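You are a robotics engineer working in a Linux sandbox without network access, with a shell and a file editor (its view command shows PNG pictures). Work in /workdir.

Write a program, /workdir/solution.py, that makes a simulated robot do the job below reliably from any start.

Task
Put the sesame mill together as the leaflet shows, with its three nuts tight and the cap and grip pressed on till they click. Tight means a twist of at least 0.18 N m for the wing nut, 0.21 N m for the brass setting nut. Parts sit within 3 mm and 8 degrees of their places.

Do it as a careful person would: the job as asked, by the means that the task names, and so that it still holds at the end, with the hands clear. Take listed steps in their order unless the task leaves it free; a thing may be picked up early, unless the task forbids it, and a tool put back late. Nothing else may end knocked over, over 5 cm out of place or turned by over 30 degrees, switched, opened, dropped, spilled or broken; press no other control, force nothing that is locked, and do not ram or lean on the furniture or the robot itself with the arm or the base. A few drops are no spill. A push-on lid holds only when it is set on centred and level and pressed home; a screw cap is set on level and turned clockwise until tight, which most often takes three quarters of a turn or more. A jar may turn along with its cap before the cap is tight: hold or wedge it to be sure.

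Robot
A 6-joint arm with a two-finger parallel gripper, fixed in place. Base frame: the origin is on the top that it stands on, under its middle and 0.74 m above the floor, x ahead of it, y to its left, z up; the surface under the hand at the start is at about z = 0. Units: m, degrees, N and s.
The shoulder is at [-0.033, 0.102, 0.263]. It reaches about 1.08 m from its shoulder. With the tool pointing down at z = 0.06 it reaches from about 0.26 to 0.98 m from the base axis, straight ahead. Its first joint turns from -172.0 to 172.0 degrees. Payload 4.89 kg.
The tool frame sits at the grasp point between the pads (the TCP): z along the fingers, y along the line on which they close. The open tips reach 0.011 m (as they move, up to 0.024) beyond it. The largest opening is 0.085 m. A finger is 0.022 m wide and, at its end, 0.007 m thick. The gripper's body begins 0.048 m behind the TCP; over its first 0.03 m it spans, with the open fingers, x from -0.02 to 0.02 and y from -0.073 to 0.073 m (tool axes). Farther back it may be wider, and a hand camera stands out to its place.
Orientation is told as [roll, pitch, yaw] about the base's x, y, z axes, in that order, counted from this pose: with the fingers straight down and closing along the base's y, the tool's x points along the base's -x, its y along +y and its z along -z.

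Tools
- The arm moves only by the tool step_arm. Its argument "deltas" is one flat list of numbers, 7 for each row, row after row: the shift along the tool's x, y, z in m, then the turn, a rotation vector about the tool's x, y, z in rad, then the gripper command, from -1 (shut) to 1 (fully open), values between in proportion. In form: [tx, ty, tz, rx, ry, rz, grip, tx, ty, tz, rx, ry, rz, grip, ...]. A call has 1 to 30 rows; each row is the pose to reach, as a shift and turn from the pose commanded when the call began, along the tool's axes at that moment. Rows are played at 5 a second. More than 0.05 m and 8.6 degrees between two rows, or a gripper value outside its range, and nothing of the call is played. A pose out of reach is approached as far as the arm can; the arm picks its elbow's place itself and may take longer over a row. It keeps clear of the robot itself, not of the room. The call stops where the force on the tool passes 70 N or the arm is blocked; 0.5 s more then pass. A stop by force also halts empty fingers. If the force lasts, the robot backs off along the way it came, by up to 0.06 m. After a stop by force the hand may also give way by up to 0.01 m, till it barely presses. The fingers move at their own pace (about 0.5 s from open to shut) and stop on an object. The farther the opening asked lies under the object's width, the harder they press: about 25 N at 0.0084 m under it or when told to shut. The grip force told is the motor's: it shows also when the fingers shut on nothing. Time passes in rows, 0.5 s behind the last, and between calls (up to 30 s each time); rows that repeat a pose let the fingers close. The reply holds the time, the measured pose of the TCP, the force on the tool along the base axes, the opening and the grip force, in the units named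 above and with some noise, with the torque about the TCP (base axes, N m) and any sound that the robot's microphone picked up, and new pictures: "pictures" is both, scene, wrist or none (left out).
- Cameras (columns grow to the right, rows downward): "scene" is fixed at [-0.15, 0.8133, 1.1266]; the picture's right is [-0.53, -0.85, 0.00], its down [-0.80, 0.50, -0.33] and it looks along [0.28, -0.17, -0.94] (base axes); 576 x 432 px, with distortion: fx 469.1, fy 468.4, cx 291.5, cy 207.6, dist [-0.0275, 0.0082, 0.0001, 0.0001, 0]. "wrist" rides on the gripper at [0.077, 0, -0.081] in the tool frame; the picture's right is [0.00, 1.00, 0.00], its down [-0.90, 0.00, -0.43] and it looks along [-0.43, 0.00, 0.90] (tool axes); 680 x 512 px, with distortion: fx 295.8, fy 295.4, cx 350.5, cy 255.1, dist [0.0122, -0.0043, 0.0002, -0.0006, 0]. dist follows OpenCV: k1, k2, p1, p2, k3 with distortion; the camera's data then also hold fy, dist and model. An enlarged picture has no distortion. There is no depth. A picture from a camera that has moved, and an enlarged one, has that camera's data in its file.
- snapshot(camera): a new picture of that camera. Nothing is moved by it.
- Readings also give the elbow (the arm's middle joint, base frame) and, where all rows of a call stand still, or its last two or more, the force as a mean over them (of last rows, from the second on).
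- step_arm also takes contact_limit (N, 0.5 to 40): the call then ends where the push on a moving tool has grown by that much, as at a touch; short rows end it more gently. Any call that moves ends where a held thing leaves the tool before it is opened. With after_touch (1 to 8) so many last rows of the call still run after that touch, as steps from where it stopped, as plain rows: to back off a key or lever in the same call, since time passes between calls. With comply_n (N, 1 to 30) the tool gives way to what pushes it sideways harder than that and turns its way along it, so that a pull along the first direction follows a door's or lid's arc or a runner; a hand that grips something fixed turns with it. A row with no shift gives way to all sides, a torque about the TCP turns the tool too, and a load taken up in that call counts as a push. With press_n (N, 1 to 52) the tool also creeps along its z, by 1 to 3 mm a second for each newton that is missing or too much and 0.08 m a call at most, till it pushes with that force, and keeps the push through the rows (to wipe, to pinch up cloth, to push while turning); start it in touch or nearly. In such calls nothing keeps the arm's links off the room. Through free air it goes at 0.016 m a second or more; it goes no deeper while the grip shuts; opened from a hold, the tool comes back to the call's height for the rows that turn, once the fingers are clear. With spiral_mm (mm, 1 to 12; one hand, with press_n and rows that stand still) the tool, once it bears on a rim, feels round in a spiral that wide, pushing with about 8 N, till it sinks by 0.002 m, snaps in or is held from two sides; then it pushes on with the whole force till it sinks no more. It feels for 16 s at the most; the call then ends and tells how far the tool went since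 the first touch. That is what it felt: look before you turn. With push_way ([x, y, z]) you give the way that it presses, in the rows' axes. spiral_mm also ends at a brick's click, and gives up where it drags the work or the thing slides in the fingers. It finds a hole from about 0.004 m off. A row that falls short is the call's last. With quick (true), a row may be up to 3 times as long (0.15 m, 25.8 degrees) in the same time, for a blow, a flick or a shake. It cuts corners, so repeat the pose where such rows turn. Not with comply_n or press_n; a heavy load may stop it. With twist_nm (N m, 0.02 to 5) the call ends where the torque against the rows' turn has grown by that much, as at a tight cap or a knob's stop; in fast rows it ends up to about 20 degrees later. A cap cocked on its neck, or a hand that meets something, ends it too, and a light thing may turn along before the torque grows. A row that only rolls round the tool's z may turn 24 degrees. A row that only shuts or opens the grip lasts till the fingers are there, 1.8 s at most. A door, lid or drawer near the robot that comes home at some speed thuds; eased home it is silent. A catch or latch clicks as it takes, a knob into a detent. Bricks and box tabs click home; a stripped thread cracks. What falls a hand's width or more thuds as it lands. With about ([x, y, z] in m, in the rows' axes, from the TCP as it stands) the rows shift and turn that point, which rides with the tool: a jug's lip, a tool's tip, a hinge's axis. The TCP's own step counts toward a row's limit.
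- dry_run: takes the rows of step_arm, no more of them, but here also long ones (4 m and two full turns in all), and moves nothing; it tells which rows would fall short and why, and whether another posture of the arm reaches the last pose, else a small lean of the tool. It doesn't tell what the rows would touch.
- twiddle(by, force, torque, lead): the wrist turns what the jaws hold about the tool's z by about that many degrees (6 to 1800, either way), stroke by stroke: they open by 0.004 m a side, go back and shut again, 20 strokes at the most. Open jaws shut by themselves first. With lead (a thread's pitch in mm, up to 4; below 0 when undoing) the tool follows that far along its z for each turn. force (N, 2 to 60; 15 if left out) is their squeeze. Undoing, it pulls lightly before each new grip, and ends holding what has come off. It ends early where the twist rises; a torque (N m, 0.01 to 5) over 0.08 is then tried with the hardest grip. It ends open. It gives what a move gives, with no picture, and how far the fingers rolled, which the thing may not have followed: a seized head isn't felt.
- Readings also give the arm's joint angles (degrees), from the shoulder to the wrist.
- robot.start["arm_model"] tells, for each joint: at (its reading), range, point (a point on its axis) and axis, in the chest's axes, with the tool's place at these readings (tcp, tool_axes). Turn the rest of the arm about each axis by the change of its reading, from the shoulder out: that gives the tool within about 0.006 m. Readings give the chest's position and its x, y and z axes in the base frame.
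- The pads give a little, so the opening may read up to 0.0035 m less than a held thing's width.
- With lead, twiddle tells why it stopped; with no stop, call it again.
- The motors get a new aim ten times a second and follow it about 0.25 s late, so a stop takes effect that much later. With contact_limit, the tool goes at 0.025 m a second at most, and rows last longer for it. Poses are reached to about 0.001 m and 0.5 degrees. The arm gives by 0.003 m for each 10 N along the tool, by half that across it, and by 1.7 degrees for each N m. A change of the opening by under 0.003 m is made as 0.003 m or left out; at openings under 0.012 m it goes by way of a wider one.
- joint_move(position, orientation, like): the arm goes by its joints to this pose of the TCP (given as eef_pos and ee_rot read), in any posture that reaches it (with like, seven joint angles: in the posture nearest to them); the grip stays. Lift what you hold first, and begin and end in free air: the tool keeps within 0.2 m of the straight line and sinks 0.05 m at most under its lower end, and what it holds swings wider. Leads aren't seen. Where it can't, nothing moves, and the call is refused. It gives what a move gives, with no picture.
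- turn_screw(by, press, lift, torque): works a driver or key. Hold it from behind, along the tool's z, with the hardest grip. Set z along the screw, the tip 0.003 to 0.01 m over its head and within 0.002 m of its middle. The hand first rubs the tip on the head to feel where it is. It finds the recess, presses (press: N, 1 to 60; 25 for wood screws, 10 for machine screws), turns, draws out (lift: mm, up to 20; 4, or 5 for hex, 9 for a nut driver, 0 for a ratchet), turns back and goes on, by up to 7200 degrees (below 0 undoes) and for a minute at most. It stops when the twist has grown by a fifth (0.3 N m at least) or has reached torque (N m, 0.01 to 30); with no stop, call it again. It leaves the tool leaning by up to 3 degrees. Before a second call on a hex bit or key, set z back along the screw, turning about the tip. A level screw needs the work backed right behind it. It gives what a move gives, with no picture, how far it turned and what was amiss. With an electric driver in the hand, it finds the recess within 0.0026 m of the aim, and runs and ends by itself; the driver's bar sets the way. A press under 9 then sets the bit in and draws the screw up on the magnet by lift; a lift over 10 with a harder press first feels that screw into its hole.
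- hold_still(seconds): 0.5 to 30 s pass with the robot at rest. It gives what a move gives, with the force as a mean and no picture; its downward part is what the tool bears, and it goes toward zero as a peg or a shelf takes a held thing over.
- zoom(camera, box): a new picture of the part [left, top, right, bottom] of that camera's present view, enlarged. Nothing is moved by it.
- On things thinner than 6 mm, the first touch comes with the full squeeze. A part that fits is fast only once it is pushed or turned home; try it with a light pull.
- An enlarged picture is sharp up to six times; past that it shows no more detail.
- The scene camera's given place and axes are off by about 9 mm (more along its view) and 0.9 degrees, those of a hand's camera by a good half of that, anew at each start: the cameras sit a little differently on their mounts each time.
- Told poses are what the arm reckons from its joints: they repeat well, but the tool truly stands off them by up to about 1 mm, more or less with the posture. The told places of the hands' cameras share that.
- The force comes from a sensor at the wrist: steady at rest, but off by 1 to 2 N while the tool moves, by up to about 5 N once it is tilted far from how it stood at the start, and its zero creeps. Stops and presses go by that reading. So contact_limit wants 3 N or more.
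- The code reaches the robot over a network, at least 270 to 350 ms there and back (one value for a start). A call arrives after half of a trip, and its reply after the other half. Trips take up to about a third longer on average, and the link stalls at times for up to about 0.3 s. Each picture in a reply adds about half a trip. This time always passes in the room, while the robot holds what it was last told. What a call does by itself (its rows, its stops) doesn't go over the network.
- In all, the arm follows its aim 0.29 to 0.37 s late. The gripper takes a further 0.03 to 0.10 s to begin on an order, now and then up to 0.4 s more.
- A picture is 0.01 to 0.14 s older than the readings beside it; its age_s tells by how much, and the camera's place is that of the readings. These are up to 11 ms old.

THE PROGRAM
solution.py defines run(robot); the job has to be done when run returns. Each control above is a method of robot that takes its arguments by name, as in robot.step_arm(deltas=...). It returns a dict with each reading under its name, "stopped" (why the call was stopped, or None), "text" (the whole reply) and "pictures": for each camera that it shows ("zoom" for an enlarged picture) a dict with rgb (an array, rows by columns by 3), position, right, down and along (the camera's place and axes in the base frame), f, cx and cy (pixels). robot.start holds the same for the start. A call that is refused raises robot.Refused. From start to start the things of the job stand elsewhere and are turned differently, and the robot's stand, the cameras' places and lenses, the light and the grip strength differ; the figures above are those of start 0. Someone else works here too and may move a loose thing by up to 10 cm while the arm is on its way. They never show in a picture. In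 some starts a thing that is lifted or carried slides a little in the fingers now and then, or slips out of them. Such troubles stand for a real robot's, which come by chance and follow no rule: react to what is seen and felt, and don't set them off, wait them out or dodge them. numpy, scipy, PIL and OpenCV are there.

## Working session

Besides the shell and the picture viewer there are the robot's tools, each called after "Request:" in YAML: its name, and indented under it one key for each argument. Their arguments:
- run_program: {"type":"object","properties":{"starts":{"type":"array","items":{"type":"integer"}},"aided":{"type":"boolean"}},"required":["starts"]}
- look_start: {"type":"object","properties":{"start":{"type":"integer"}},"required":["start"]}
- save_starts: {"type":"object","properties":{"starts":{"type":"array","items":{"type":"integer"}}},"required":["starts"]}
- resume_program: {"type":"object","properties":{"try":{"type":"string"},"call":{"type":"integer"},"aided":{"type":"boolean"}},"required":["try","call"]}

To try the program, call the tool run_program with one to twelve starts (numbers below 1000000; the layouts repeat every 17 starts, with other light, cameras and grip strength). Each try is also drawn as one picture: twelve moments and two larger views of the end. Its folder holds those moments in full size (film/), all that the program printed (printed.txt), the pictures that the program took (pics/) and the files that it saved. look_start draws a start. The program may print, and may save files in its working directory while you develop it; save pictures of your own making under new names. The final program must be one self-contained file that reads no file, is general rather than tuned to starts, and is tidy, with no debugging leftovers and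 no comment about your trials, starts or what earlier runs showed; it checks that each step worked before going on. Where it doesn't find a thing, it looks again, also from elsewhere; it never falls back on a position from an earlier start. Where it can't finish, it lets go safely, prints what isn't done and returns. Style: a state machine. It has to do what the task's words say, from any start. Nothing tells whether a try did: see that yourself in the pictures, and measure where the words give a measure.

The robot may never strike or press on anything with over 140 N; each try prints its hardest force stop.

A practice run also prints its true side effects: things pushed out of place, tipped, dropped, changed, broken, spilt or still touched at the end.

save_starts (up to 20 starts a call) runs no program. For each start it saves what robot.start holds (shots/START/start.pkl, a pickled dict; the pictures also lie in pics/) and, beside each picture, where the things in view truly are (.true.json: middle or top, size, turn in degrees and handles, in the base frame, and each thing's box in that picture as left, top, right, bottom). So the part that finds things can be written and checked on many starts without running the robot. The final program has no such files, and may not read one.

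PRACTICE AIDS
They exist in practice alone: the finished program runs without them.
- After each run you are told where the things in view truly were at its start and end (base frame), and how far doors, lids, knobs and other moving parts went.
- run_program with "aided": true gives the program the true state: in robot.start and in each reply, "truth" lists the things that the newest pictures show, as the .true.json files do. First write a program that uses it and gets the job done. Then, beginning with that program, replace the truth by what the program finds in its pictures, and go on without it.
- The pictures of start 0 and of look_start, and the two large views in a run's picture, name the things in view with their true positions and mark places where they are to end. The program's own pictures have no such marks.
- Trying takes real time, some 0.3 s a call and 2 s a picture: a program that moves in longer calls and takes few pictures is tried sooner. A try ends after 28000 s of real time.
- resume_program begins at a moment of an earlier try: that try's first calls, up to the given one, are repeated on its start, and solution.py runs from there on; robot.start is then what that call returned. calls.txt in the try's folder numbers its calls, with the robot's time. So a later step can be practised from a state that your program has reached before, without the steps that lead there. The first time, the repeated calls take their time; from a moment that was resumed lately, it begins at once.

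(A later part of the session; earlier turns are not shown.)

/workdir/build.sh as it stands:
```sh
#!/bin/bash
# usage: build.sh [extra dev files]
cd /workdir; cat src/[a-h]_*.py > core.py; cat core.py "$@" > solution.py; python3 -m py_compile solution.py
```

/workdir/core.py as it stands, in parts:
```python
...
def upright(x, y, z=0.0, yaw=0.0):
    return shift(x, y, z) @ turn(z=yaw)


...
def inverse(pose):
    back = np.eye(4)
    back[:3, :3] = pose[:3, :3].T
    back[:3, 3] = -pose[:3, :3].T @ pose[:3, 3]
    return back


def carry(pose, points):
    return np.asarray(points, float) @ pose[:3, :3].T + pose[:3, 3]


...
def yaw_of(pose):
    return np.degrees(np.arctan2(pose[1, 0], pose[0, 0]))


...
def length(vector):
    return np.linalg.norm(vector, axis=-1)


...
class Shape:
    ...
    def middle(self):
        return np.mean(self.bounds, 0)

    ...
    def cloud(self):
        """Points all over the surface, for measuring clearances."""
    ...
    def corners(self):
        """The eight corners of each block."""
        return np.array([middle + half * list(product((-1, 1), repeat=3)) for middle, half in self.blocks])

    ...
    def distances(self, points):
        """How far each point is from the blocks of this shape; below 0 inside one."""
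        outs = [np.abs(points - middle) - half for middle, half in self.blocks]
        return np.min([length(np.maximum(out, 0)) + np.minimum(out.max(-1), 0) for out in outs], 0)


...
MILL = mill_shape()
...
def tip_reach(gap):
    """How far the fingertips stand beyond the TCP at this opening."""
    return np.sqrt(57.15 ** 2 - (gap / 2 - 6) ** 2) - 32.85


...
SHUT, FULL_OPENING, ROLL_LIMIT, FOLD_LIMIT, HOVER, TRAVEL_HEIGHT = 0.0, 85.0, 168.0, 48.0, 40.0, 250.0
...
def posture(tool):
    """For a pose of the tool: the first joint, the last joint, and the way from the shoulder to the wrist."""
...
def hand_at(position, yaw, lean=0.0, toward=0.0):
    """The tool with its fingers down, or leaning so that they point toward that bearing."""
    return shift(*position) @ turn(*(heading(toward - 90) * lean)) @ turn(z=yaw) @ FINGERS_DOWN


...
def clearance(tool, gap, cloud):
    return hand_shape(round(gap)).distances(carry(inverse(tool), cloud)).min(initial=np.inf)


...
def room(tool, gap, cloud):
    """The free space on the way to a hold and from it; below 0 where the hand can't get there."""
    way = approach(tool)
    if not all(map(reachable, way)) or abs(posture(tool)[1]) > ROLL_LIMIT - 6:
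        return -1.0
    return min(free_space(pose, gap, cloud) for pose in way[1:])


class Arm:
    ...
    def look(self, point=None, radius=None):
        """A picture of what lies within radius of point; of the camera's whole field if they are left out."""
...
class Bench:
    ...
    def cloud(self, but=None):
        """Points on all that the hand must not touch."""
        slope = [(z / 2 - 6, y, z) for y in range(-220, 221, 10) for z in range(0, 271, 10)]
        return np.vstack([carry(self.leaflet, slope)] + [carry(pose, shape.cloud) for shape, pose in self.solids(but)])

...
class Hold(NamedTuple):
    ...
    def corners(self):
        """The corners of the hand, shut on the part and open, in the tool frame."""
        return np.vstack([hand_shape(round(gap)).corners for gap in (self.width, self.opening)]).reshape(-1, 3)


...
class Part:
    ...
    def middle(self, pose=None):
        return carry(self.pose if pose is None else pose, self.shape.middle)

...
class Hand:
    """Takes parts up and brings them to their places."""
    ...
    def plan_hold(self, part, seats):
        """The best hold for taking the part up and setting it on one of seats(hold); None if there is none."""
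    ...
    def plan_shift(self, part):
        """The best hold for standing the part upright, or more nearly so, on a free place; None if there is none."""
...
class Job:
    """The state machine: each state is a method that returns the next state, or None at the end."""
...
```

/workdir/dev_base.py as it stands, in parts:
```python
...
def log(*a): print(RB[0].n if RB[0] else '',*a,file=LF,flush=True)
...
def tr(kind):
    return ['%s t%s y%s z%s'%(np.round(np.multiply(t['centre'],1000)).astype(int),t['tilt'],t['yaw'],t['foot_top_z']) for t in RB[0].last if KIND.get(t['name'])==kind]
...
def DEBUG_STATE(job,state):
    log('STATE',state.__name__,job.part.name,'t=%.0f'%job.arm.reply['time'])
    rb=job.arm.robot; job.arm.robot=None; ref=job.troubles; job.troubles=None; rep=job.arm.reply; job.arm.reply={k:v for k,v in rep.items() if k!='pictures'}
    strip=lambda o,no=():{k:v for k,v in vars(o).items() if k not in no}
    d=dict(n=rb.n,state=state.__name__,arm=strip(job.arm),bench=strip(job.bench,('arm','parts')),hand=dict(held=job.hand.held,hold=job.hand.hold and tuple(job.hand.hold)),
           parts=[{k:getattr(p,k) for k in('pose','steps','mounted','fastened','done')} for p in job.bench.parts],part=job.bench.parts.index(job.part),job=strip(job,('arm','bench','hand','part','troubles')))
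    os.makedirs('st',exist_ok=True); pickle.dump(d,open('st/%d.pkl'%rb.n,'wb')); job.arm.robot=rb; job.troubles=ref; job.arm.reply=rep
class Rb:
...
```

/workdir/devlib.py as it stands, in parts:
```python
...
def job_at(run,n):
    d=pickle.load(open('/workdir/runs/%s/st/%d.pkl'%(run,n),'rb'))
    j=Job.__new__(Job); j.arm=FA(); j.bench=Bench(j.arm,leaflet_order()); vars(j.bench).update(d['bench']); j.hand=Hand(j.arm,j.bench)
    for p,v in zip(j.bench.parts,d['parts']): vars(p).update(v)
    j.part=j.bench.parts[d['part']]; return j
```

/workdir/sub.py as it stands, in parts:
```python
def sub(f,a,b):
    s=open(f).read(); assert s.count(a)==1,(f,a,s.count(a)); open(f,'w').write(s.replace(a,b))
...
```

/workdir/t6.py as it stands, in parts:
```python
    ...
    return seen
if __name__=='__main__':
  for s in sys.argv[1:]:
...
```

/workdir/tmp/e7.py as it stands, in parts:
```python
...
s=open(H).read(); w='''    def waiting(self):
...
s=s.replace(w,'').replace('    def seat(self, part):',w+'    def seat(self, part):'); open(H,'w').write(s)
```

```bash
cd /workdir; sed -n 1,308p src/b_vision.py | grep -n "^def \|^class \|    def " ; cat sub.py; cat final.py; cat dev_turn.py
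```

```text
15:def colour_miss(tint, colour):
21:def camera_pose(picture):
28:class View:
31:    def __init__(self, picture, tool_position, gap, mount):
41:    def camera(self):
45:    def clear(self):
54:    def project(self, points, mount=None):
58:    def scale(self, point):
62:    def frames(self, pixels, border=3):
65:    def hidden(self, points, solids):
81:    def edges(self, shape, pose, solids=()):
89:    def field(self, blur):
95:    def nearest_edges(self, pixels, normals, reach):
112:    def tints(self, points):
121:def median_tint(views, points, least=0.0):
128:def edge_field(image, blur):
137:def doubled(normals):
141:def scan(views, shape, pose, reach, turns=(0,), solids=(), axes=None):
162:def edge_score(view, shape, pose, solids):
169:def refine(views, shape, model, leeway, reaches=FINE_REACHES, solids=()):
191:        def misses(trial):
196:        def residuals(trial):
205:def yaw_period(shape, pose):
210:def fit(views, shape, pose, reach, twist=0, solids=(), rise=0.01, sway=0.01):
218:    def model(n):
226:class Match(NamedTuple):
233:def match(views, shape, pose, reach, solids, **leeway):
238:def best_first(matches):
242:class Plan:
245:    def __init__(self, views, origin, x_range, y_range, cell=1.0, margin=0.0):
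251:    def free_cells(self, solids):
263:    def warp(self, view, image, z):
270:    def layer(self, z):
281:    def matches(self, shape, rest, count, free=None):
def sub(f,a,b):
    s=open(f).read(); assert s.count(a)==1,(f,a,s.count(a)); open(f,'w').write(s.replace(a,b))
def between(f,a,b,new):
    s=open(f).read(); i=s.index(a); j=s.index(b,i) if b else len(s); open(f,'w').write(s[:i]+new+s[j:])
A,B,C,D,E,F,G,H=['src/'+n+'.py' for n in 'a_geom b_vision c_arm d_scene e_parts f_hand g_fit h_job'.split()]
"""builds the clean solution.py from src/"""
import re,glob,ast,sys
parts=[open(f).read().strip('\n') for f in sorted(glob.glob('src/[a-h]_*.py'))]
s='\n\n\n'.join(parts)+'\n'
s=re.sub(r'(?m)^ *DEBUG\w*\(.*\n','',s)
a="    def run(self, state=None):\n        state = state or self.find_mill\n"; assert a in s
s=s.replace(a,"    def run(self):\n        state = self.find_mill\n")
assert 'DEBUG' not in s
t=ast.parse(s)
used={n.id for n in ast.walk(t) if isinstance(n,ast.Name) and isinstance(n.ctx,ast.Load)}|{n.attr for n in ast.walk(t) if isinstance(n,ast.Attribute) and isinstance(n.ctx,ast.Load)}
for n in ast.walk(t):
    if isinstance(n,(ast.FunctionDef,ast.ClassDef)) and n.name not in used and not n.name.startswith('__'): print('unused def',n.name)
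    if isinstance(n,ast.Name) and isinstance(n.ctx,ast.Store) and n.id not in used and n.id!='_': print('unused name',n.id,n.lineno)
    if isinstance(n,ast.Attribute) and isinstance(n.ctx,ast.Store) and n.attr not in used: print('unused attr',n.attr,n.lineno)
    if isinstance(n,ast.alias) and (n.asname or n.name) not in used: print('unused import',n.name)
    if isinstance(n,ast.FunctionDef):
        loads={m.id for m in ast.walk(n) if isinstance(m,ast.Name) and isinstance(m.ctx,ast.Load)}
        for x in [a.arg for a in n.args.args]+[m.id for m in ast.walk(n) if isinstance(m,ast.Name) and isinstance(m.ctx,ast.Store)]:
            if x not in loads and x not in('_','self'): print('unused local',n.name,x)
for i,l in enumerate(s.split('\n'),1):
    if len(l)>120 or l!=l.rstrip(): print('line',i,len(l),l[:60])
open(sys.argv[1] if len(sys.argv)>1 else 'solution.py','w').write(s); print(s.count('\n'),'lines')

_landing=landing
def worst(part,hold,most=71):
    held=inverse(hold.tool); ups=SLANTS[SLANTS[:,2]<-np.cos(np.radians(most))]
    foot=(carry(held,part.shape.cloud)@ups.T).min(0); lowest=np.minimum(foot,(hold.corners()@ups.T).min(0)-1)
    costs=-np.degrees(np.arccos(np.clip(ups@held[:3,2],-1,1)))/6+(foot-lowest)/8
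    best=costs.argmin(); tool=shift(z=-lowest[best]+EXTRA); tool[:3,:3]=Rotation.align_vectors([UP],[ups[best]])[0].as_matrix()
    return shift(*-part.middle(tool@held)[:2])@tool@held,costs[best]
_shift=Hand.plan_shift
def plan_shift(self,part):
    h=_shift(self,part)
    if h is not None:
        t=part.pose@h.tool; pose,c=landing(part,h); ang=lambda t:(np.degrees(np.arctan2(t[2,0],-t[2,2])),np.degrees(np.arcsin(t[2,1])))
        log('  SHIFT',part.name,'from t%.0f w%.0f c%.1f pick%.0f,%.0f put%.0f,%.0f tilt%.0f fall%.0f'%(tilt_of(part.pose),h.width,h.cost,*ang(t),*ang(pose@h.tool),tilt_of(pose),carry(pose,part.shape.cloud)[:,2].min()))
    return h
Hand.plan_shift=plan_shift
_free=Hand.free_places
def free_places(self,part,pose,cloud):
    if landing is worst:
        seat=part.seat; part.seat=turn(z=RNG.uniform(0,360)); period=part.shape.period; part.shape.period=360
        out=_free(self,part,pose,cloud); part.seat=seat; part.shape.period=period; return out
    return _free(self,part,pose,cloud)
Hand.free_places=free_places
class One(Job):
    def waiting(self): return [self.target]+[p for p in self.bench.parts if p is not self.target]
    def choose(self): self.part=self.target; return self.find if self.part.pose is None else self.take
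def until(job,state,stop,most):
    for n in range(most):
        if state.__name__ in stop: return n
        DEBUG_STATE(job,state)
        try: state=state()
        except job.troubles as e: log('  SETBACK',e); state=job.recover
        job.part.steps+=1
def run(robot):
    global landing,EXTRA,RNG
    RNG=np.random.default_rng(int(robot.start['pictures']['wrist']['rgb'].sum()))
    job=One(Rb(robot)); One.target=job.part; job.find_mill(); job.survey(); b=job.bench
    pool=[p for p in b.parts if not p.name.startswith('second') and p.kind not in('wing nut',)]
    w=np.array([{'bush':.2,'spacer':.2,'collar':.3,'hopper':1.3,'nut':1.5,'disc':1.5}.get(p.kind,1) for p in pool])
    for part in b.parts[7:8]+[pool[i] for i in RNG.choice(len(pool),4,replace=False,p=w/w.sum())]:
        job.part=One.target=part; job.last_seen=None; log('CASE',part.name)
        if part.pose is None and until(job,job.find,('take',),5) is None: continue
        landing=worst; ok=True; want=RNG.choice([60,120]) if part.kind not in('bush','spacer','collar','runner') else 60
        for rep in range(2):
            EXTRA=RNG.uniform(10,45) if part.kind in('drawer','crank','wing nut','hopper') else RNG.uniform(0,8); job.last_seen=part.middle()
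            ok=until(job,job.set_aside,('take',),6) is not None
            if not ok or tilt_of(part.pose)>want: break
        landing=_landing; part.doubts=[]
        if not ok: log('RESULT',part.name,'lost while tumbling'); until(job,job.recover,('find','check'),1); continue
        t0=tilt_of(part.pose); n=until(job,job.take,('put','check'),25) if t0>20 else 0
        log('RESULT',part.name,'from t%.0f'%t0,'steps',n)
        if t0>20: until(job,job.recover,('find','check'),1)
```

```bash
cd /workdir; export OMP_NUM_THREADS=1; cat > t53.py <<'E'
from devlib import *
import time,sys
class Fake(Arm):
    def __init__(s): s.aim=hand_at((140,600,215),0,25,0); s.opening=85.; s.robot=s
    def dry_run(s,deltas): return {'text':''}
j=job_at('034_start112',93); j.arm=j.bench.arm=j.hand.arm=Fake(); b=j.bench; p=j.part
print(p.name,b.mill[:3,3],yaw_of(b.mill),p.pose[:3,3])
def desc(h):
    if h is None: return None
    t=p.pose@h.tool; m=inverse(b.mill)@t
    tip=carry(t,(0,0,tip_reach(h.width)))
    return 'c%.1f z%s y%s x%s tip-part %s roll %.0f room %.1f lowcorner %.1f'%(h.cost,np.round(m[:3,2],2),np.round(m[:3,1],2),np.round(m[:3,0],2),np.round(tip-p.pose[:3,3],1),posture(t)[1],room(t,h.opening,b.cloud(but=p)),carry(t,h.corners())[:,2].min())
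for xy in [(187,674),(187.5,674.8),(186.5,673.5),(188,673),(189,671),(191,668.5)]:
    p.pose=upright(*xy,0,float(sys.argv[1]) if len(sys.argv)>1 else 0); t=time.time()
    print(xy,'hold',desc(j.hand.plan_hold(p,j.drop_offs)),'%.1fs'%(time.time()-t)); t=time.time()
    print('      shift',desc(j.hand.plan_shift(p)),'%.1fs'%(time.time()-t))
E
python3 t53.py; sed -n '/^9[3-9] \|^10[0-5] /,+1p' runs/034_start112/replies.txt | cut -c1-330
```

```text
brass bush [250.04 599.53  -0.01] -0.10981260535188726 [187.7  672.62  -0.01]
(187, 674) hold None 7.5s
      shift c18.0 z[ 0.15 -0.09 -0.98] y[0.5  0.87 0.  ] x[-0.85  0.49 -0.17] tip-part [ 0.7 -0.4 10.5] roll 102 room 1.6 lowcorner 8.6 27.6s
(187.5, 674.8) hold None 8.1s
      shift c10.4 z[ 0.09 -0.15 -0.98] y[-0.87 -0.5   0.  ] x[ 0.49 -0.85  0.17] tip-part [-3.4  5.8  4.3] roll -48 room 1.1 lowcorner 2.4 25.4s
(186.5, 673.5) hold None 9.6s
      shift c18.0 z[ 0.15 -0.09 -0.98] y[0.5  0.87 0.  ] x[-0.85  0.49 -0.17] tip-part [ 0.7 -0.4 10.5] roll 102 room 1.2 lowcorner 8.6 26.8s
(188, 673) hold None 7.3s
      shift c18.0 z[ 0.17 -0.04 -0.98] y[0.26 0.97 0.  ] x[-0.95  0.25 -0.17] tip-part [ 0.8 -0.2 10.5] roll 87 room 1.3 lowcorner 8.6 26.5s
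(189, 671) hold None 6.3s
      shift c18.0 z[ 0.17 -0.04 -0.98] y[0.26 0.97 0.  ] x[-0.95  0.25 -0.17] tip-part [ 0.8 -0.2 10.5] roll 87 room 1.3 lowcorner 8.6 27.6s
(191, 668.5) hold None 5.4s
      shift None 28.8s
93 zoom {'camera': 'wrist', 'box': [249, 125, 456, 281]}
   3.29 times; it has an f, cx and cy of its own
94 dry_run {'deltas': 6}
   every row is in reach
95 joint_move {'position': [0.1400330799161896, 0.5997438088829479, 0.21498902939260728], 'orientation': [-1.5778532990072915e-15, -24.999999999999996, -0.10981260535188694], 'like': [79.2, 23.1, 0.0, 102.5, 130.6, 114.5, 78.1]}
   time: 208.5 | eef_pos: [0.1406, 0.6, 0.2152] | ee_rot: [0.0, -25.0, 0.0] | contact_force: [0.3, 1.2, 1.0] | torque: [-0.15, 0.12, -0.08] | finger_gap: 0.0853 | gripper_force: 0.1 | joint angles: [79.2, 23.1, 0.0, 102.5, 130.6, 114.5, 78.1] | elbow: [0.084, 0.1651, 0.654] | chest position: [-0.0001, -0.0, 0.263] | chest axes: 
96 step_arm {'deltas': 11}
   time: 212.0 | eef_pos: [0.1842, 0.6734, 0.0891] | ee_rot: [-0.1, -9.9, -15.1] | contact_force: [-0.1, 0.5, 0.6] | mean force: [-0.14, 0.93, 0.21] | torque: [-0.06, -0.01, 0.01] | finger_gap: 0.0273 | gripper_force: 0.2 | joint angles: [71.8, 41.2, 0.0, 89.6, 131.3, 99.9, 86.8] | elbow: [0.141, 0.2681, 0.583] | joints allow a 
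97 step_arm {'deltas': 10, 'contact_limit': 7}
   time: 215.7 | eef_pos: [0.1842, 0.6733, 0.0338] | ee_rot: [-0.1, -9.9, -15.1] | contact_force: [-0.1, 0.6, 0.6] | mean force: [-0.05, 0.65, 0.61] | torque: [-0.09, 0.01, 0.0] | finger_gap: 0.0273 | gripper_force: 0.0 | joint angles: [71.8, 46.3, 0.0, 90.3, 137.1, 99.9, 86.8] | elbow: [0.149, 0.294, 0.557] | joints allow a tur
98 step_arm {'deltas': 2}
   time: 217.2 | eef_pos: [0.1842, 0.6735, 0.0342] | ee_rot: [-0.1, -9.9, -15.1] | contact_force: [0.0, 0.6, 0.6] | mean force: [0.01, 0.61, 0.76] | torque: [-0.09, 0.01, 0.0] | finger_gap: 0.0157 | gripper_force: 41.0 | joint angles: [71.8, 46.3, 0.0, 90.3, 137.1, 99.9, 86.8] | elbow: [0.149, 0.294, 0.557] | joints allow a turn
99 step_arm {'deltas': 5}
   time: 219.1 | eef_pos: [0.1845, 0.6883, 0.0508] | ee_rot: [0.0, -9.9, -15.1] | contact_force: [-0.1, 0.9, -0.1] | torque: [-0.13, -0.02, -0.04] | finger_gap: 0.0157 | gripper_force: 41.1 | joint angles: [72.1, 46.1, 0.0, 87.2, 133.8, 99.9, 87.2] | elbow: [0.1469, 0.294, 0.5579] | joints allow a turn about the tool's z of: [80
100 dry_run {'deltas': 8}
   every row is in reach
101 step_arm {'deltas': 21}
   time: 224.5 | eef_pos: [0.1689, 0.773, 0.089] | ee_rot: [0.0, -9.9, -74.8] | contact_force: [-0.5, 0.4, 0.2] | mean force: [-0.31, 0.58, 0.06] | torque: [-0.05, -0.08, 0.01] | finger_gap: 0.0157 | gripper_force: 41.1 | joint angles: [73.7, 55.7, 0.0, 58.4, 105.7, 95.1, 148.9] | elbow: [0.1519, 0.339, 0.5019] | joints allow a 
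102 step_arm {'deltas': 13, 'contact_limit': 5}
   time: 228.0 | eef_pos: [0.1692, 0.7734, 0.0341] | ee_rot: [0.0, -9.9, -74.8] | contact_force: [-0.1, 0.2, 2.5] | torque: [-0.01, -0.05, 0.03] | finger_gap: 0.0157 | gripper_force: 40.3 | joint angles: [73.7, 59.7, 0.0, 59.4, 110.7, 95.2, 148.9] | elbow: [0.156, 0.3539, 0.4781] | joints allow a turn about the tool's z of: [20.
103 step_arm {'deltas': 2}
   time: 229.5 | eef_pos: [0.1689, 0.7725, 0.0329] | ee_rot: [0.0, -9.9, -74.8] | contact_force: [-0.5, 0.3, 0.6] | mean force: [-0.27, 0.48, 0.95] | torque: [-0.04, -0.07, 0.02] | finger_gap: 0.0265 | gripper_force: 0.1 | joint angles: [73.7, 59.6, 0.0, 59.7, 110.9, 95.2, 148.9] | elbow: [0.156, 0.3539, 0.4781] | joints allow a
104 step_arm {'deltas': 2}
   time: 230.8 | eef_pos: [0.1691, 0.7729, 0.0481] | ee_rot: [0.0, -9.8, -74.8] | contact_force: [-0.4, 0.5, 0.0] | torque: [-0.07, -0.07, -0.01] | finger_gap: 0.0265 | gripper_force: 0.1 | joint angles: [73.7, 58.5, 0.0, 59.4, 109.5, 95.1, 148.9] | elbow: [0.1548, 0.3499, 0.4849] | joints allow a turn about the tool's z of: [20
105 step_arm {'deltas': 3}
   time: 232.3 | eef_pos: [0.1688, 0.7729, 0.1196] | ee_rot: [0.0, -9.8, -74.8] | contact_force: [0.0, 0.7, -0.4] | torque: [-0.11, -0.02, -0.02] | finger_gap: 0.0265 | gripper_force: 0.1 | joint angles: [73.7, 53.8, 0.0, 57.3, 102.7, 95.1, 148.9] | elbow: [0.1491, 0.331, 0.5139] | joints allow a turn about the tool's z of: [20.
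```

```bash
cd /workdir; cat > dev_bush.py <<'E'

_shift=Hand.plan_shift
def plan_shift(self,part):
    h=_shift(self,part)
    if h is not None:
        t=part.pose@h.tool; m=inverse(self.bench.mill)@t; tip=carry(t,(0,0,tip_reach(h.width)))
        log('  SHIFT',part.name,np.round(part.pose[:3,3],1),'c%.1f z%s y%s tip-part %s in tool %s'%(h.cost,np.round(m[:3,2],2),np.round(m[:3,1],2),np.round(tip-part.pose[:3,3],1),np.round(carry(inverse(t),part.middle()),1)))
    return h
Hand.plan_shift=plan_shift
_grasp=Hand.grasp
def grasp(self,part,hold,slack=0.0):
    _set=self.arm.set_opening
    def so(o):
        for tag in ('pre','post'):
            v=self.arm.look(part.middle(),45); cv2.imwrite('g%03d_%s.jpg'%(RB[0].n,tag),v.rgb[...,::-1]); log('  GRASP',tag,self.arm.gap,self.arm.force,tr(part.kind))
            if tag=='pre': _set(o)
    self.arm.set_opening=so
    try: _grasp(self,part,hold,slack)
    finally: del self.arm.set_opening
Hand.grasp=grasp
def run(robot):
    job=Job(Rb(robot)); state=job.find_mill
    while not job.bench.parts[1].done and job.bench.parts[1].steps<12:
        DEBUG_STATE(job,state)
        try: state=state()
        except job.troubles as e: log('  SETBACK',e); state=job.recover
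        job.part.steps+=1
E
./build.sh dev_base.py dev_bush.py
```

```text
(no output)
```

Request:
run_program:
  starts: [129]
  aided: true

```text
start 129: the program ran to its end; ended at 327 s after 125 calls; force stops 0; side effects: none; picture: runs/041_start129/film.png
truly, at the start (base frame, m): meal drawer middle [0.26, 0.48, 0.017], turned -126.0 degrees; short brass bush middle [0.187, 0.674, 0.007], turned -58.0 degrees; lower grinding disc middle [0.154, 0.909, 0.006], turned -71.0 degrees; mill runner middle [0.057, 0.783, 0.033], turned -79.0 degrees; mill housing middle [0.359, 0.93, 0.022], turned -98.0 degrees; white spacer middle [0.147, 0.228, 0.006], turned -113.0 degrees; white spacer middle [0.362, 0.236, 0.006], turned -128.0 degrees; steel hopper middle [0.364, 0.649, 0.016], turned -59.0 degrees; mill crank middle [0.352, 0.311, 0.012], turned -91.0 degrees; blue collar middle [0.168, 0.386, 0.004], turned -55.0 degrees; wing nut middle [0.302, 0.344, 0.01], turned -116.0 degrees; wing nut middle [0.186, 0.307, 0.01], turned -83.0 degrees; crank grip middle [0.102, 0.355, 0.018], turned -85.0 degrees; brass setting nut middle [0.153, 0.511, 0.007], turned -69.0 degrees; axle cap middle [0.033, 0.422, 0.008], turned -82.0 degrees
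truly, at the end (base frame, m): meal drawer middle [0.239, 0.6, 0.025], turned -90.0 degrees; short brass bush middle [0.25, 0.6, 0.061], turned -179.0 degrees; lower grinding disc middle [0.154, 0.909, 0.006], turned -71.0 degrees; mill runner middle [0.057, 0.783, 0.033], turned -79.0 degrees; mill housing middle [0.359, 0.93, 0.022], turned -98.0 degrees; white spacer middle [0.147, 0.228, 0.006], turned -113.0 degrees; white spacer middle [0.362, 0.236, 0.006], turned -128.0 degrees; steel hopper middle [0.364, 0.649, 0.016], turned -59.0 degrees; mill crank middle [0.352, 0.311, 0.012], turned -91.0 degrees; blue collar middle [0.168, 0.386, 0.004], turned -55.0 degrees; wing nut middle [0.302, 0.344, 0.01], turned -116.0 degrees; wing nut middle [0.186, 0.307, 0.01], turned -83.0 degrees; crank grip middle [0.102, 0.355, 0.018], turned -85.0 degrees; brass setting nut middle [0.153, 0.511, 0.007], turned -69.0 degrees; axle cap middle [0.033, 0.422, 0.008], turned -82.0 degrees; mill leaflet middle [0.55, 0.641, 0.133], turned -88.0 degrees
```

```bash
cd /workdir; python3 final.py; grep -n "bush" runs/041_start129/log.txt | cut -c1-260; ls runs/041_start129/g*
```

```text
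2039 lines
15:36   found brass bush 0.62/0.83[187. 673.   7.]t0
29:61 STATE take brass bush t=130
30:61 STATE set_aside brass bush t=130
31:62   SHIFT brass bush [187.4 673.1   0. ] c18.0 z[ 0.15 -0.09 -0.98] y[0.5  0.87 0.  ] tip-part [ 0.7 -0.4 10.5] in tool [ 1.5  0.  28. ]
35:68 STATE recover brass bush t=171
36:72 STATE find brass bush t=179
37:76   found brass bush 0.71/0.88[190. 676.   7.]t0 0.25/0.58[191. 676.   8.]t90 0.22/0.52[190. 675.   8.]t90
38:82   found brass bush 0.34/0.81[190. 677.   7.]t0 0.06/0.52[188. 676.   8.]t90 0.06/0.51[190. 676.   8.]t90
39:82   examine brass bush [0.1  0.35] 0.8 | est [190.1 676.7   6.5] true [190 677   7] t0 y-59.0 z[0.0, 0.013]
40:82 STATE take brass bush t=207
41:82 STATE set_aside brass bush t=207
42:83   SHIFT brass bush [190.1 676.7   0. ] c4.4 z[ 0.09 -0.15 -0.98] y[-0.87 -0.5   0.  ] tip-part [-3.2  5.5  2.3] in tool [ 7.   0.  21.3]
45:96 STATE find brass bush t=254
46:100   found brass bush 0.78/0.90[170. 769.   7.]t0 0.26/0.58[170. 768.   8.]t90 0.23/0.56[171. 769.   8.]t90
47:106   found brass bush 0.39/0.85[170. 769.   7.]t0 0.08/0.49[172. 768.   8.]t90 0.07/0.48[170. 768.   8.]t90
48:106   examine brass bush [0.1 0.4] 0.85 | est [170.2 769.1   6.5] true [170 770   7] t0 y-179.0 z[0.0, 0.013]
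49:106 STATE take brass bush t=280
50:109   confirm brass bush [ 0.54  0.58 -0.  ] 0.68 | est [170.8 769.7   6.5] true [170 770   7] t0 y-179.0 z[0.0, 0.013]
53:114 STATE put brass bush t=301
54:116   inspect brass bush [ 0.28 -0.26 -0.18 -0.05 -0.  ] 0.73 | est [250.3 598.5 179.9] true [250 599 180] t0 y-179.0 z[0.174, 0.187]
55:123 STATE check brass bush t=323
56:125   seated brass bush [-0.01  0.13  0.24  0.  ] 0.95 | est [250.4 599.2  60.7] true [250 600  61] t0 y-179.0 z[0.054, 0.067]
runs/041_start129/g042_pre.jpg
runs/041_start129/g044_post.jpg
runs/041_start129/g066_pre.jpg
runs/041_start129/g068_post.jpg
runs/041_start129/g087_pre.jpg
runs/041_start129/g089_post.jpg
runs/041_start129/g111_pre.jpg
runs/041_start129/g113_post.jpg
```

```bash
cd /workdir/runs/041_start129; sed -n 31,45p log.txt | cut -c1-250; python3 - <<'E'
import cv2,numpy as np
ims=[cv2.resize(cv2.imread(f),(480,360)) for f in ['g066_pre.jpg','g068_post.jpg','g087_pre.jpg','g089_post.jpg']]
cv2.imwrite('/workdir/tmp/g.png',np.vstack([np.hstack(ims[:2]),np.hstack(ims[2:])]))
E
sed -n '/^6[4-9] /,+1p' replies.txt | cut -c1-260
```

```text
62   SHIFT brass bush [187.4 673.1   0. ] c18.0 z[ 0.15 -0.09 -0.98] y[0.5  0.87 0.  ] tip-part [ 0.7 -0.4 10.5] in tool [ 1.5  0.  28. ]
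66   GRASP pre 27.2 [-0.8 -0.1  0.6] ['[187 674   7] t0 y-58.0 z[0.0, 0.013]']
68   GRASP post 0.0 [-0.7 -0.6  7.2] ['[189 676   7] t0 y-60.0 z[0.0, 0.013]']
68   SETBACK it is not between the pads
68 STATE recover brass bush t=171
72 STATE find brass bush t=179
76   found brass bush 0.71/0.88[190. 676.   7.]t0 0.25/0.58[191. 676.   8.]t90 0.22/0.52[190. 675.   8.]t90
82   found brass bush 0.34/0.81[190. 677.   7.]t0 0.06/0.52[188. 676.   8.]t90 0.06/0.51[190. 676.   8.]t90
82   examine brass bush [0.1  0.35] 0.8 | est [190.1 676.7   6.5] true [190 677   7] t0 y-59.0 z[0.0, 0.013]
82 STATE take brass bush t=207
82 STATE set_aside brass bush t=207
83   SHIFT brass bush [190.1 676.7   0. ] c4.4 z[ 0.09 -0.15 -0.98] y[-0.87 -0.5   0.  ] tip-part [-3.2  5.5  2.3] in tool [ 7.   0.  21.3]
87   GRASP pre 27.2 [0.2 0.1 0. ] ['[190 677   7] t0 y-59.0 z[0.0, 0.013]']
89   GRASP post 15.9 [0.  0.2 0.5] ['[190 677   7] t0 y-59.0 z[0.0, 0.013]']
96 STATE find brass bush t=254
64 step_arm {'deltas': 13}
   time: 164.8 | eef_pos: [0.1848, 0.6745, 0.0891] | ee_rot: [0.0, -9.9, -29.8] | contact_force: [-0.7, 0.4, 0.9] | mean force: [-0.53, 0.52, 0.46] | torque: [-0.02, -0.1, 0.01] | finger_gap: 0.0272 | gripper_force: 0.0 | joint angles: [71.7, 42.0, 0.0, 87.2, 
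65 step_arm {'deltas': 11, 'contact_limit': 7}
   time: 168.6 | eef_pos: [0.1848, 0.6746, 0.0343] | ee_rot: [0.0, -9.9, -29.8] | contact_force: [-0.8, -0.1, 0.6] | mean force: [-0.66, -0.24, 0.4] | torque: [0.04, -0.09, 0.01] | finger_gap: 0.0272 | gripper_force: 0.0 | joint angles: [71.7, 46.9, 0.0, 88.0,
66 zoom {'camera': 'wrist', 'box': [220, 217, 490, 421]}
   2.52 times; it has an f, cx and cy of its own
67 step_arm {'deltas': 2}
   time: 170.6 | eef_pos: [0.1845, 0.6753, 0.0375] | ee_rot: [0.1, -9.8, -29.8] | contact_force: [-0.7, -0.6, 7.2] | mean force: [-1.11, -0.53, 5.66] | torque: [0.01, 0.13, -0.01] | finger_gap: 0.0 | gripper_force: 27.9 | joint angles: [71.7, 46.7, 0.0, 87.9, 
68 zoom {'camera': 'wrist', 'box': [221, 215, 486, 414]}
   2.57 times; it has an f, cx and cy of its own
69 hold_still {'seconds': 0.5}
   time: 172.3 | eef_pos: [0.1845, 0.6753, 0.0375] | ee_rot: [0.1, -9.8, -29.8] | contact_force: [-0.9, -0.5, 7.2] | mean force: [-0.87, -0.47, 7.02] | torque: [0.01, 0.12, -0.01] | finger_gap: 0.0 | gripper_force: 27.9 | joint angles: [71.7, 46.7, 0.0, 87.9, 
```

View /workdir/tmp/g.png

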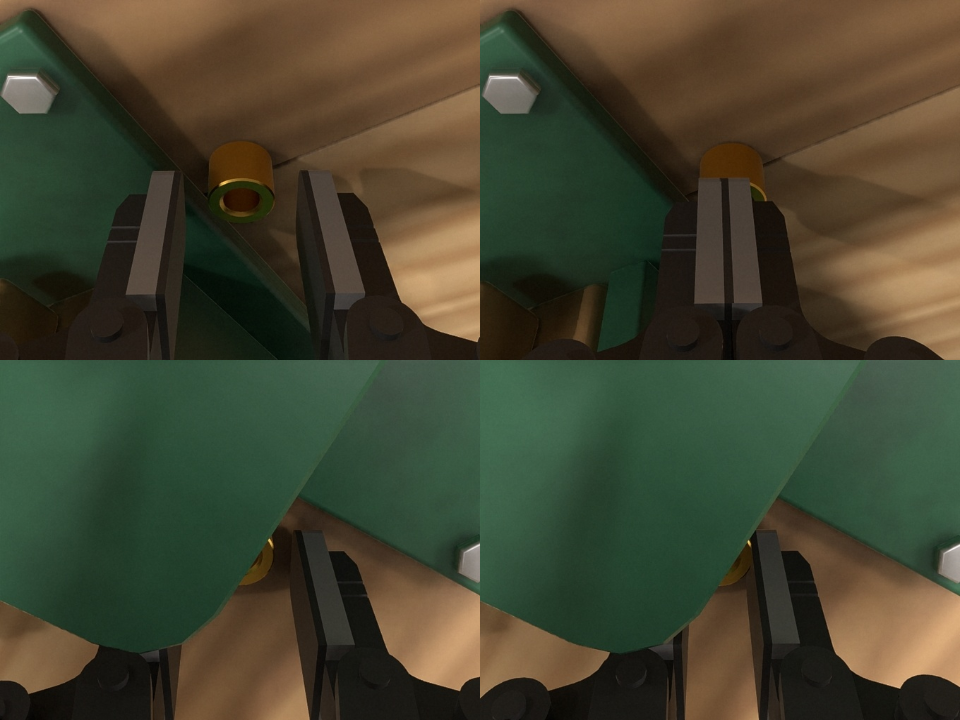

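```bash
cd /workdir; export OMP_NUM_THREADS=1; cat > t54.py <<'E'
"""offline: map of holds for a part standing round the mill.  usage: t54.py kind [mill variant]"""
from devlib import *
import time,sys
from multiprocessing import Pool
class Fake(Arm):
    def __init__(s): s.aim=hand_at((140,600,215),0,25,0); s.opening=85.; s.robot=s
    def dry_run(s,deltas): return {'text':''}
def setup(kind,variant):
    j=job_at('034_start112',93); j.arm=j.bench.arm=j.hand.arm=Fake(); b=j.bench
    mill=upright(250,600) if variant==0 else upright(601,248,0,-45)
    b.leaflet=mill@inverse(b.mill)@b.leaflet; b.mill=mill
    j.part=next(p for p in b.parts if p.kind==kind); k=b.parts.index(j.part)
    for i,p in enumerate(b.parts): p.pose=mill@p.seat if i<k else None
    return j
def overlap(p,h):
    """length of the ring's side that lies on the pad"""
    z=np.arange(0,p.height if p.kind!='cap' else 10,.1); z=z[z>(4 if p.kind=='nut' else -1)]; q=carry(inverse(h.tool),np.c_[0*z,0*z,z])
    return ((np.abs(q[:,0])<10)&(q[:,2]<tip_reach(h.width))).sum()*.1
def one(a):
    kind,variant,x,y=a; j=setup(kind,variant); p=j.part; t=time.time()
    p.pose=j.bench.mill@upright(x,y,0,(x*7+y*13)%360)
    if MILL.distances(carry(inverse(j.bench.mill)@p.pose,p.shape.cloud)).min()<0: return '   .  ',0
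    h=j.hand.plan_hold(p,j.drop_offs); tag='H'
    if h is None: h=j.hand.plan_shift(p); tag='s'
    if h is None: return ' NONE ',time.time()-t
    T=p.pose@h.tool
    return '%s%02.0f/%02.0f'%(tag,overlap(p,h),np.degrees(np.arccos(-T[2,2]))),time.time()-t
if __name__=='__main__':
    kind=sys.argv[1]; variant=int(sys.argv[2]); r={'bush':8,'spacer':8,'cap':8,'nut':16,'collar':11,'grip':11,'wing nut':8,'disc':28,'runner':28,'hopper':28}[kind]
    xs=(-100,-75,-63,-55,-40,-15,10,40,62,75); ys=[s*(60.5+r+d) for s in (1,-1) for d in (0,5,12,22)]
    out=Pool(2).map(one,[(kind,variant,x,y) for y in ys for x in xs],1)
    print(kind,variant,'most time %.0f'%max(t for _,t in out)); print('      ',*['%6d'%x for x in xs])
    for i,y in enumerate(ys): print('%6.1f'%y,*[o for o,_ in out[i*len(xs):(i+1)*len(xs)]])
E
python3 - <<'E'
from sub import *
sub(C,"""    if not all(map(reachable, way)) or abs(posture(tool)[1]) > ROLL_LIMIT - 6:
        return -1.0
""","""    if (clearance(tool, gap, cloud[length(cloud - tool[:3, 3]) < 70]) < 0
            or not all(map(reachable, way)) or abs(posture(tool)[1]) > ROLL_LIMIT - 6):
        return -1.0
""")
E
cat src/[a-h]_*.py > core.py; time python3 t54.py bush 0
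```

```text
bush 0 most time 4
         -100    -75    -63    -55    -40    -15     10     40     62     75
  68.5 H07/30 s03/10 s03/10  NONE   NONE   NONE   NONE   NONE   NONE  H07/30
  73.5 H07/30 H07/30 s03/10  NONE   NONE   NONE   NONE   NONE  s08/10 H07/30
  80.5 H07/30 H07/30 H07/30 H07/30  NONE   NONE   NONE   NONE  H07/30 H07/30
  90.5 H07/30 H07/30 H07/30 H07/30 H07/30  NONE   NONE  s10/10 H07/30 H07/30
 -68.5 H07/30 s03/10 s03/10  NONE   NONE   NONE   NONE   NONE   NONE  H07/30
 -73.5 H07/30 s03/10 s03/10  NONE   NONE   NONE   NONE   NONE   NONE  H07/30
 -80.5 H07/30 H07/30 H07/30 H07/30  NONE   NONE   NONE   NONE  H07/30 H07/30
 -90.5 H07/30 H07/30 H07/30 H07/30 s12/00  NONE   NONE  s10/10 H07/30 H07/30
real	1m36.958s
user	3m6.055s
sys	0m4.606s
```

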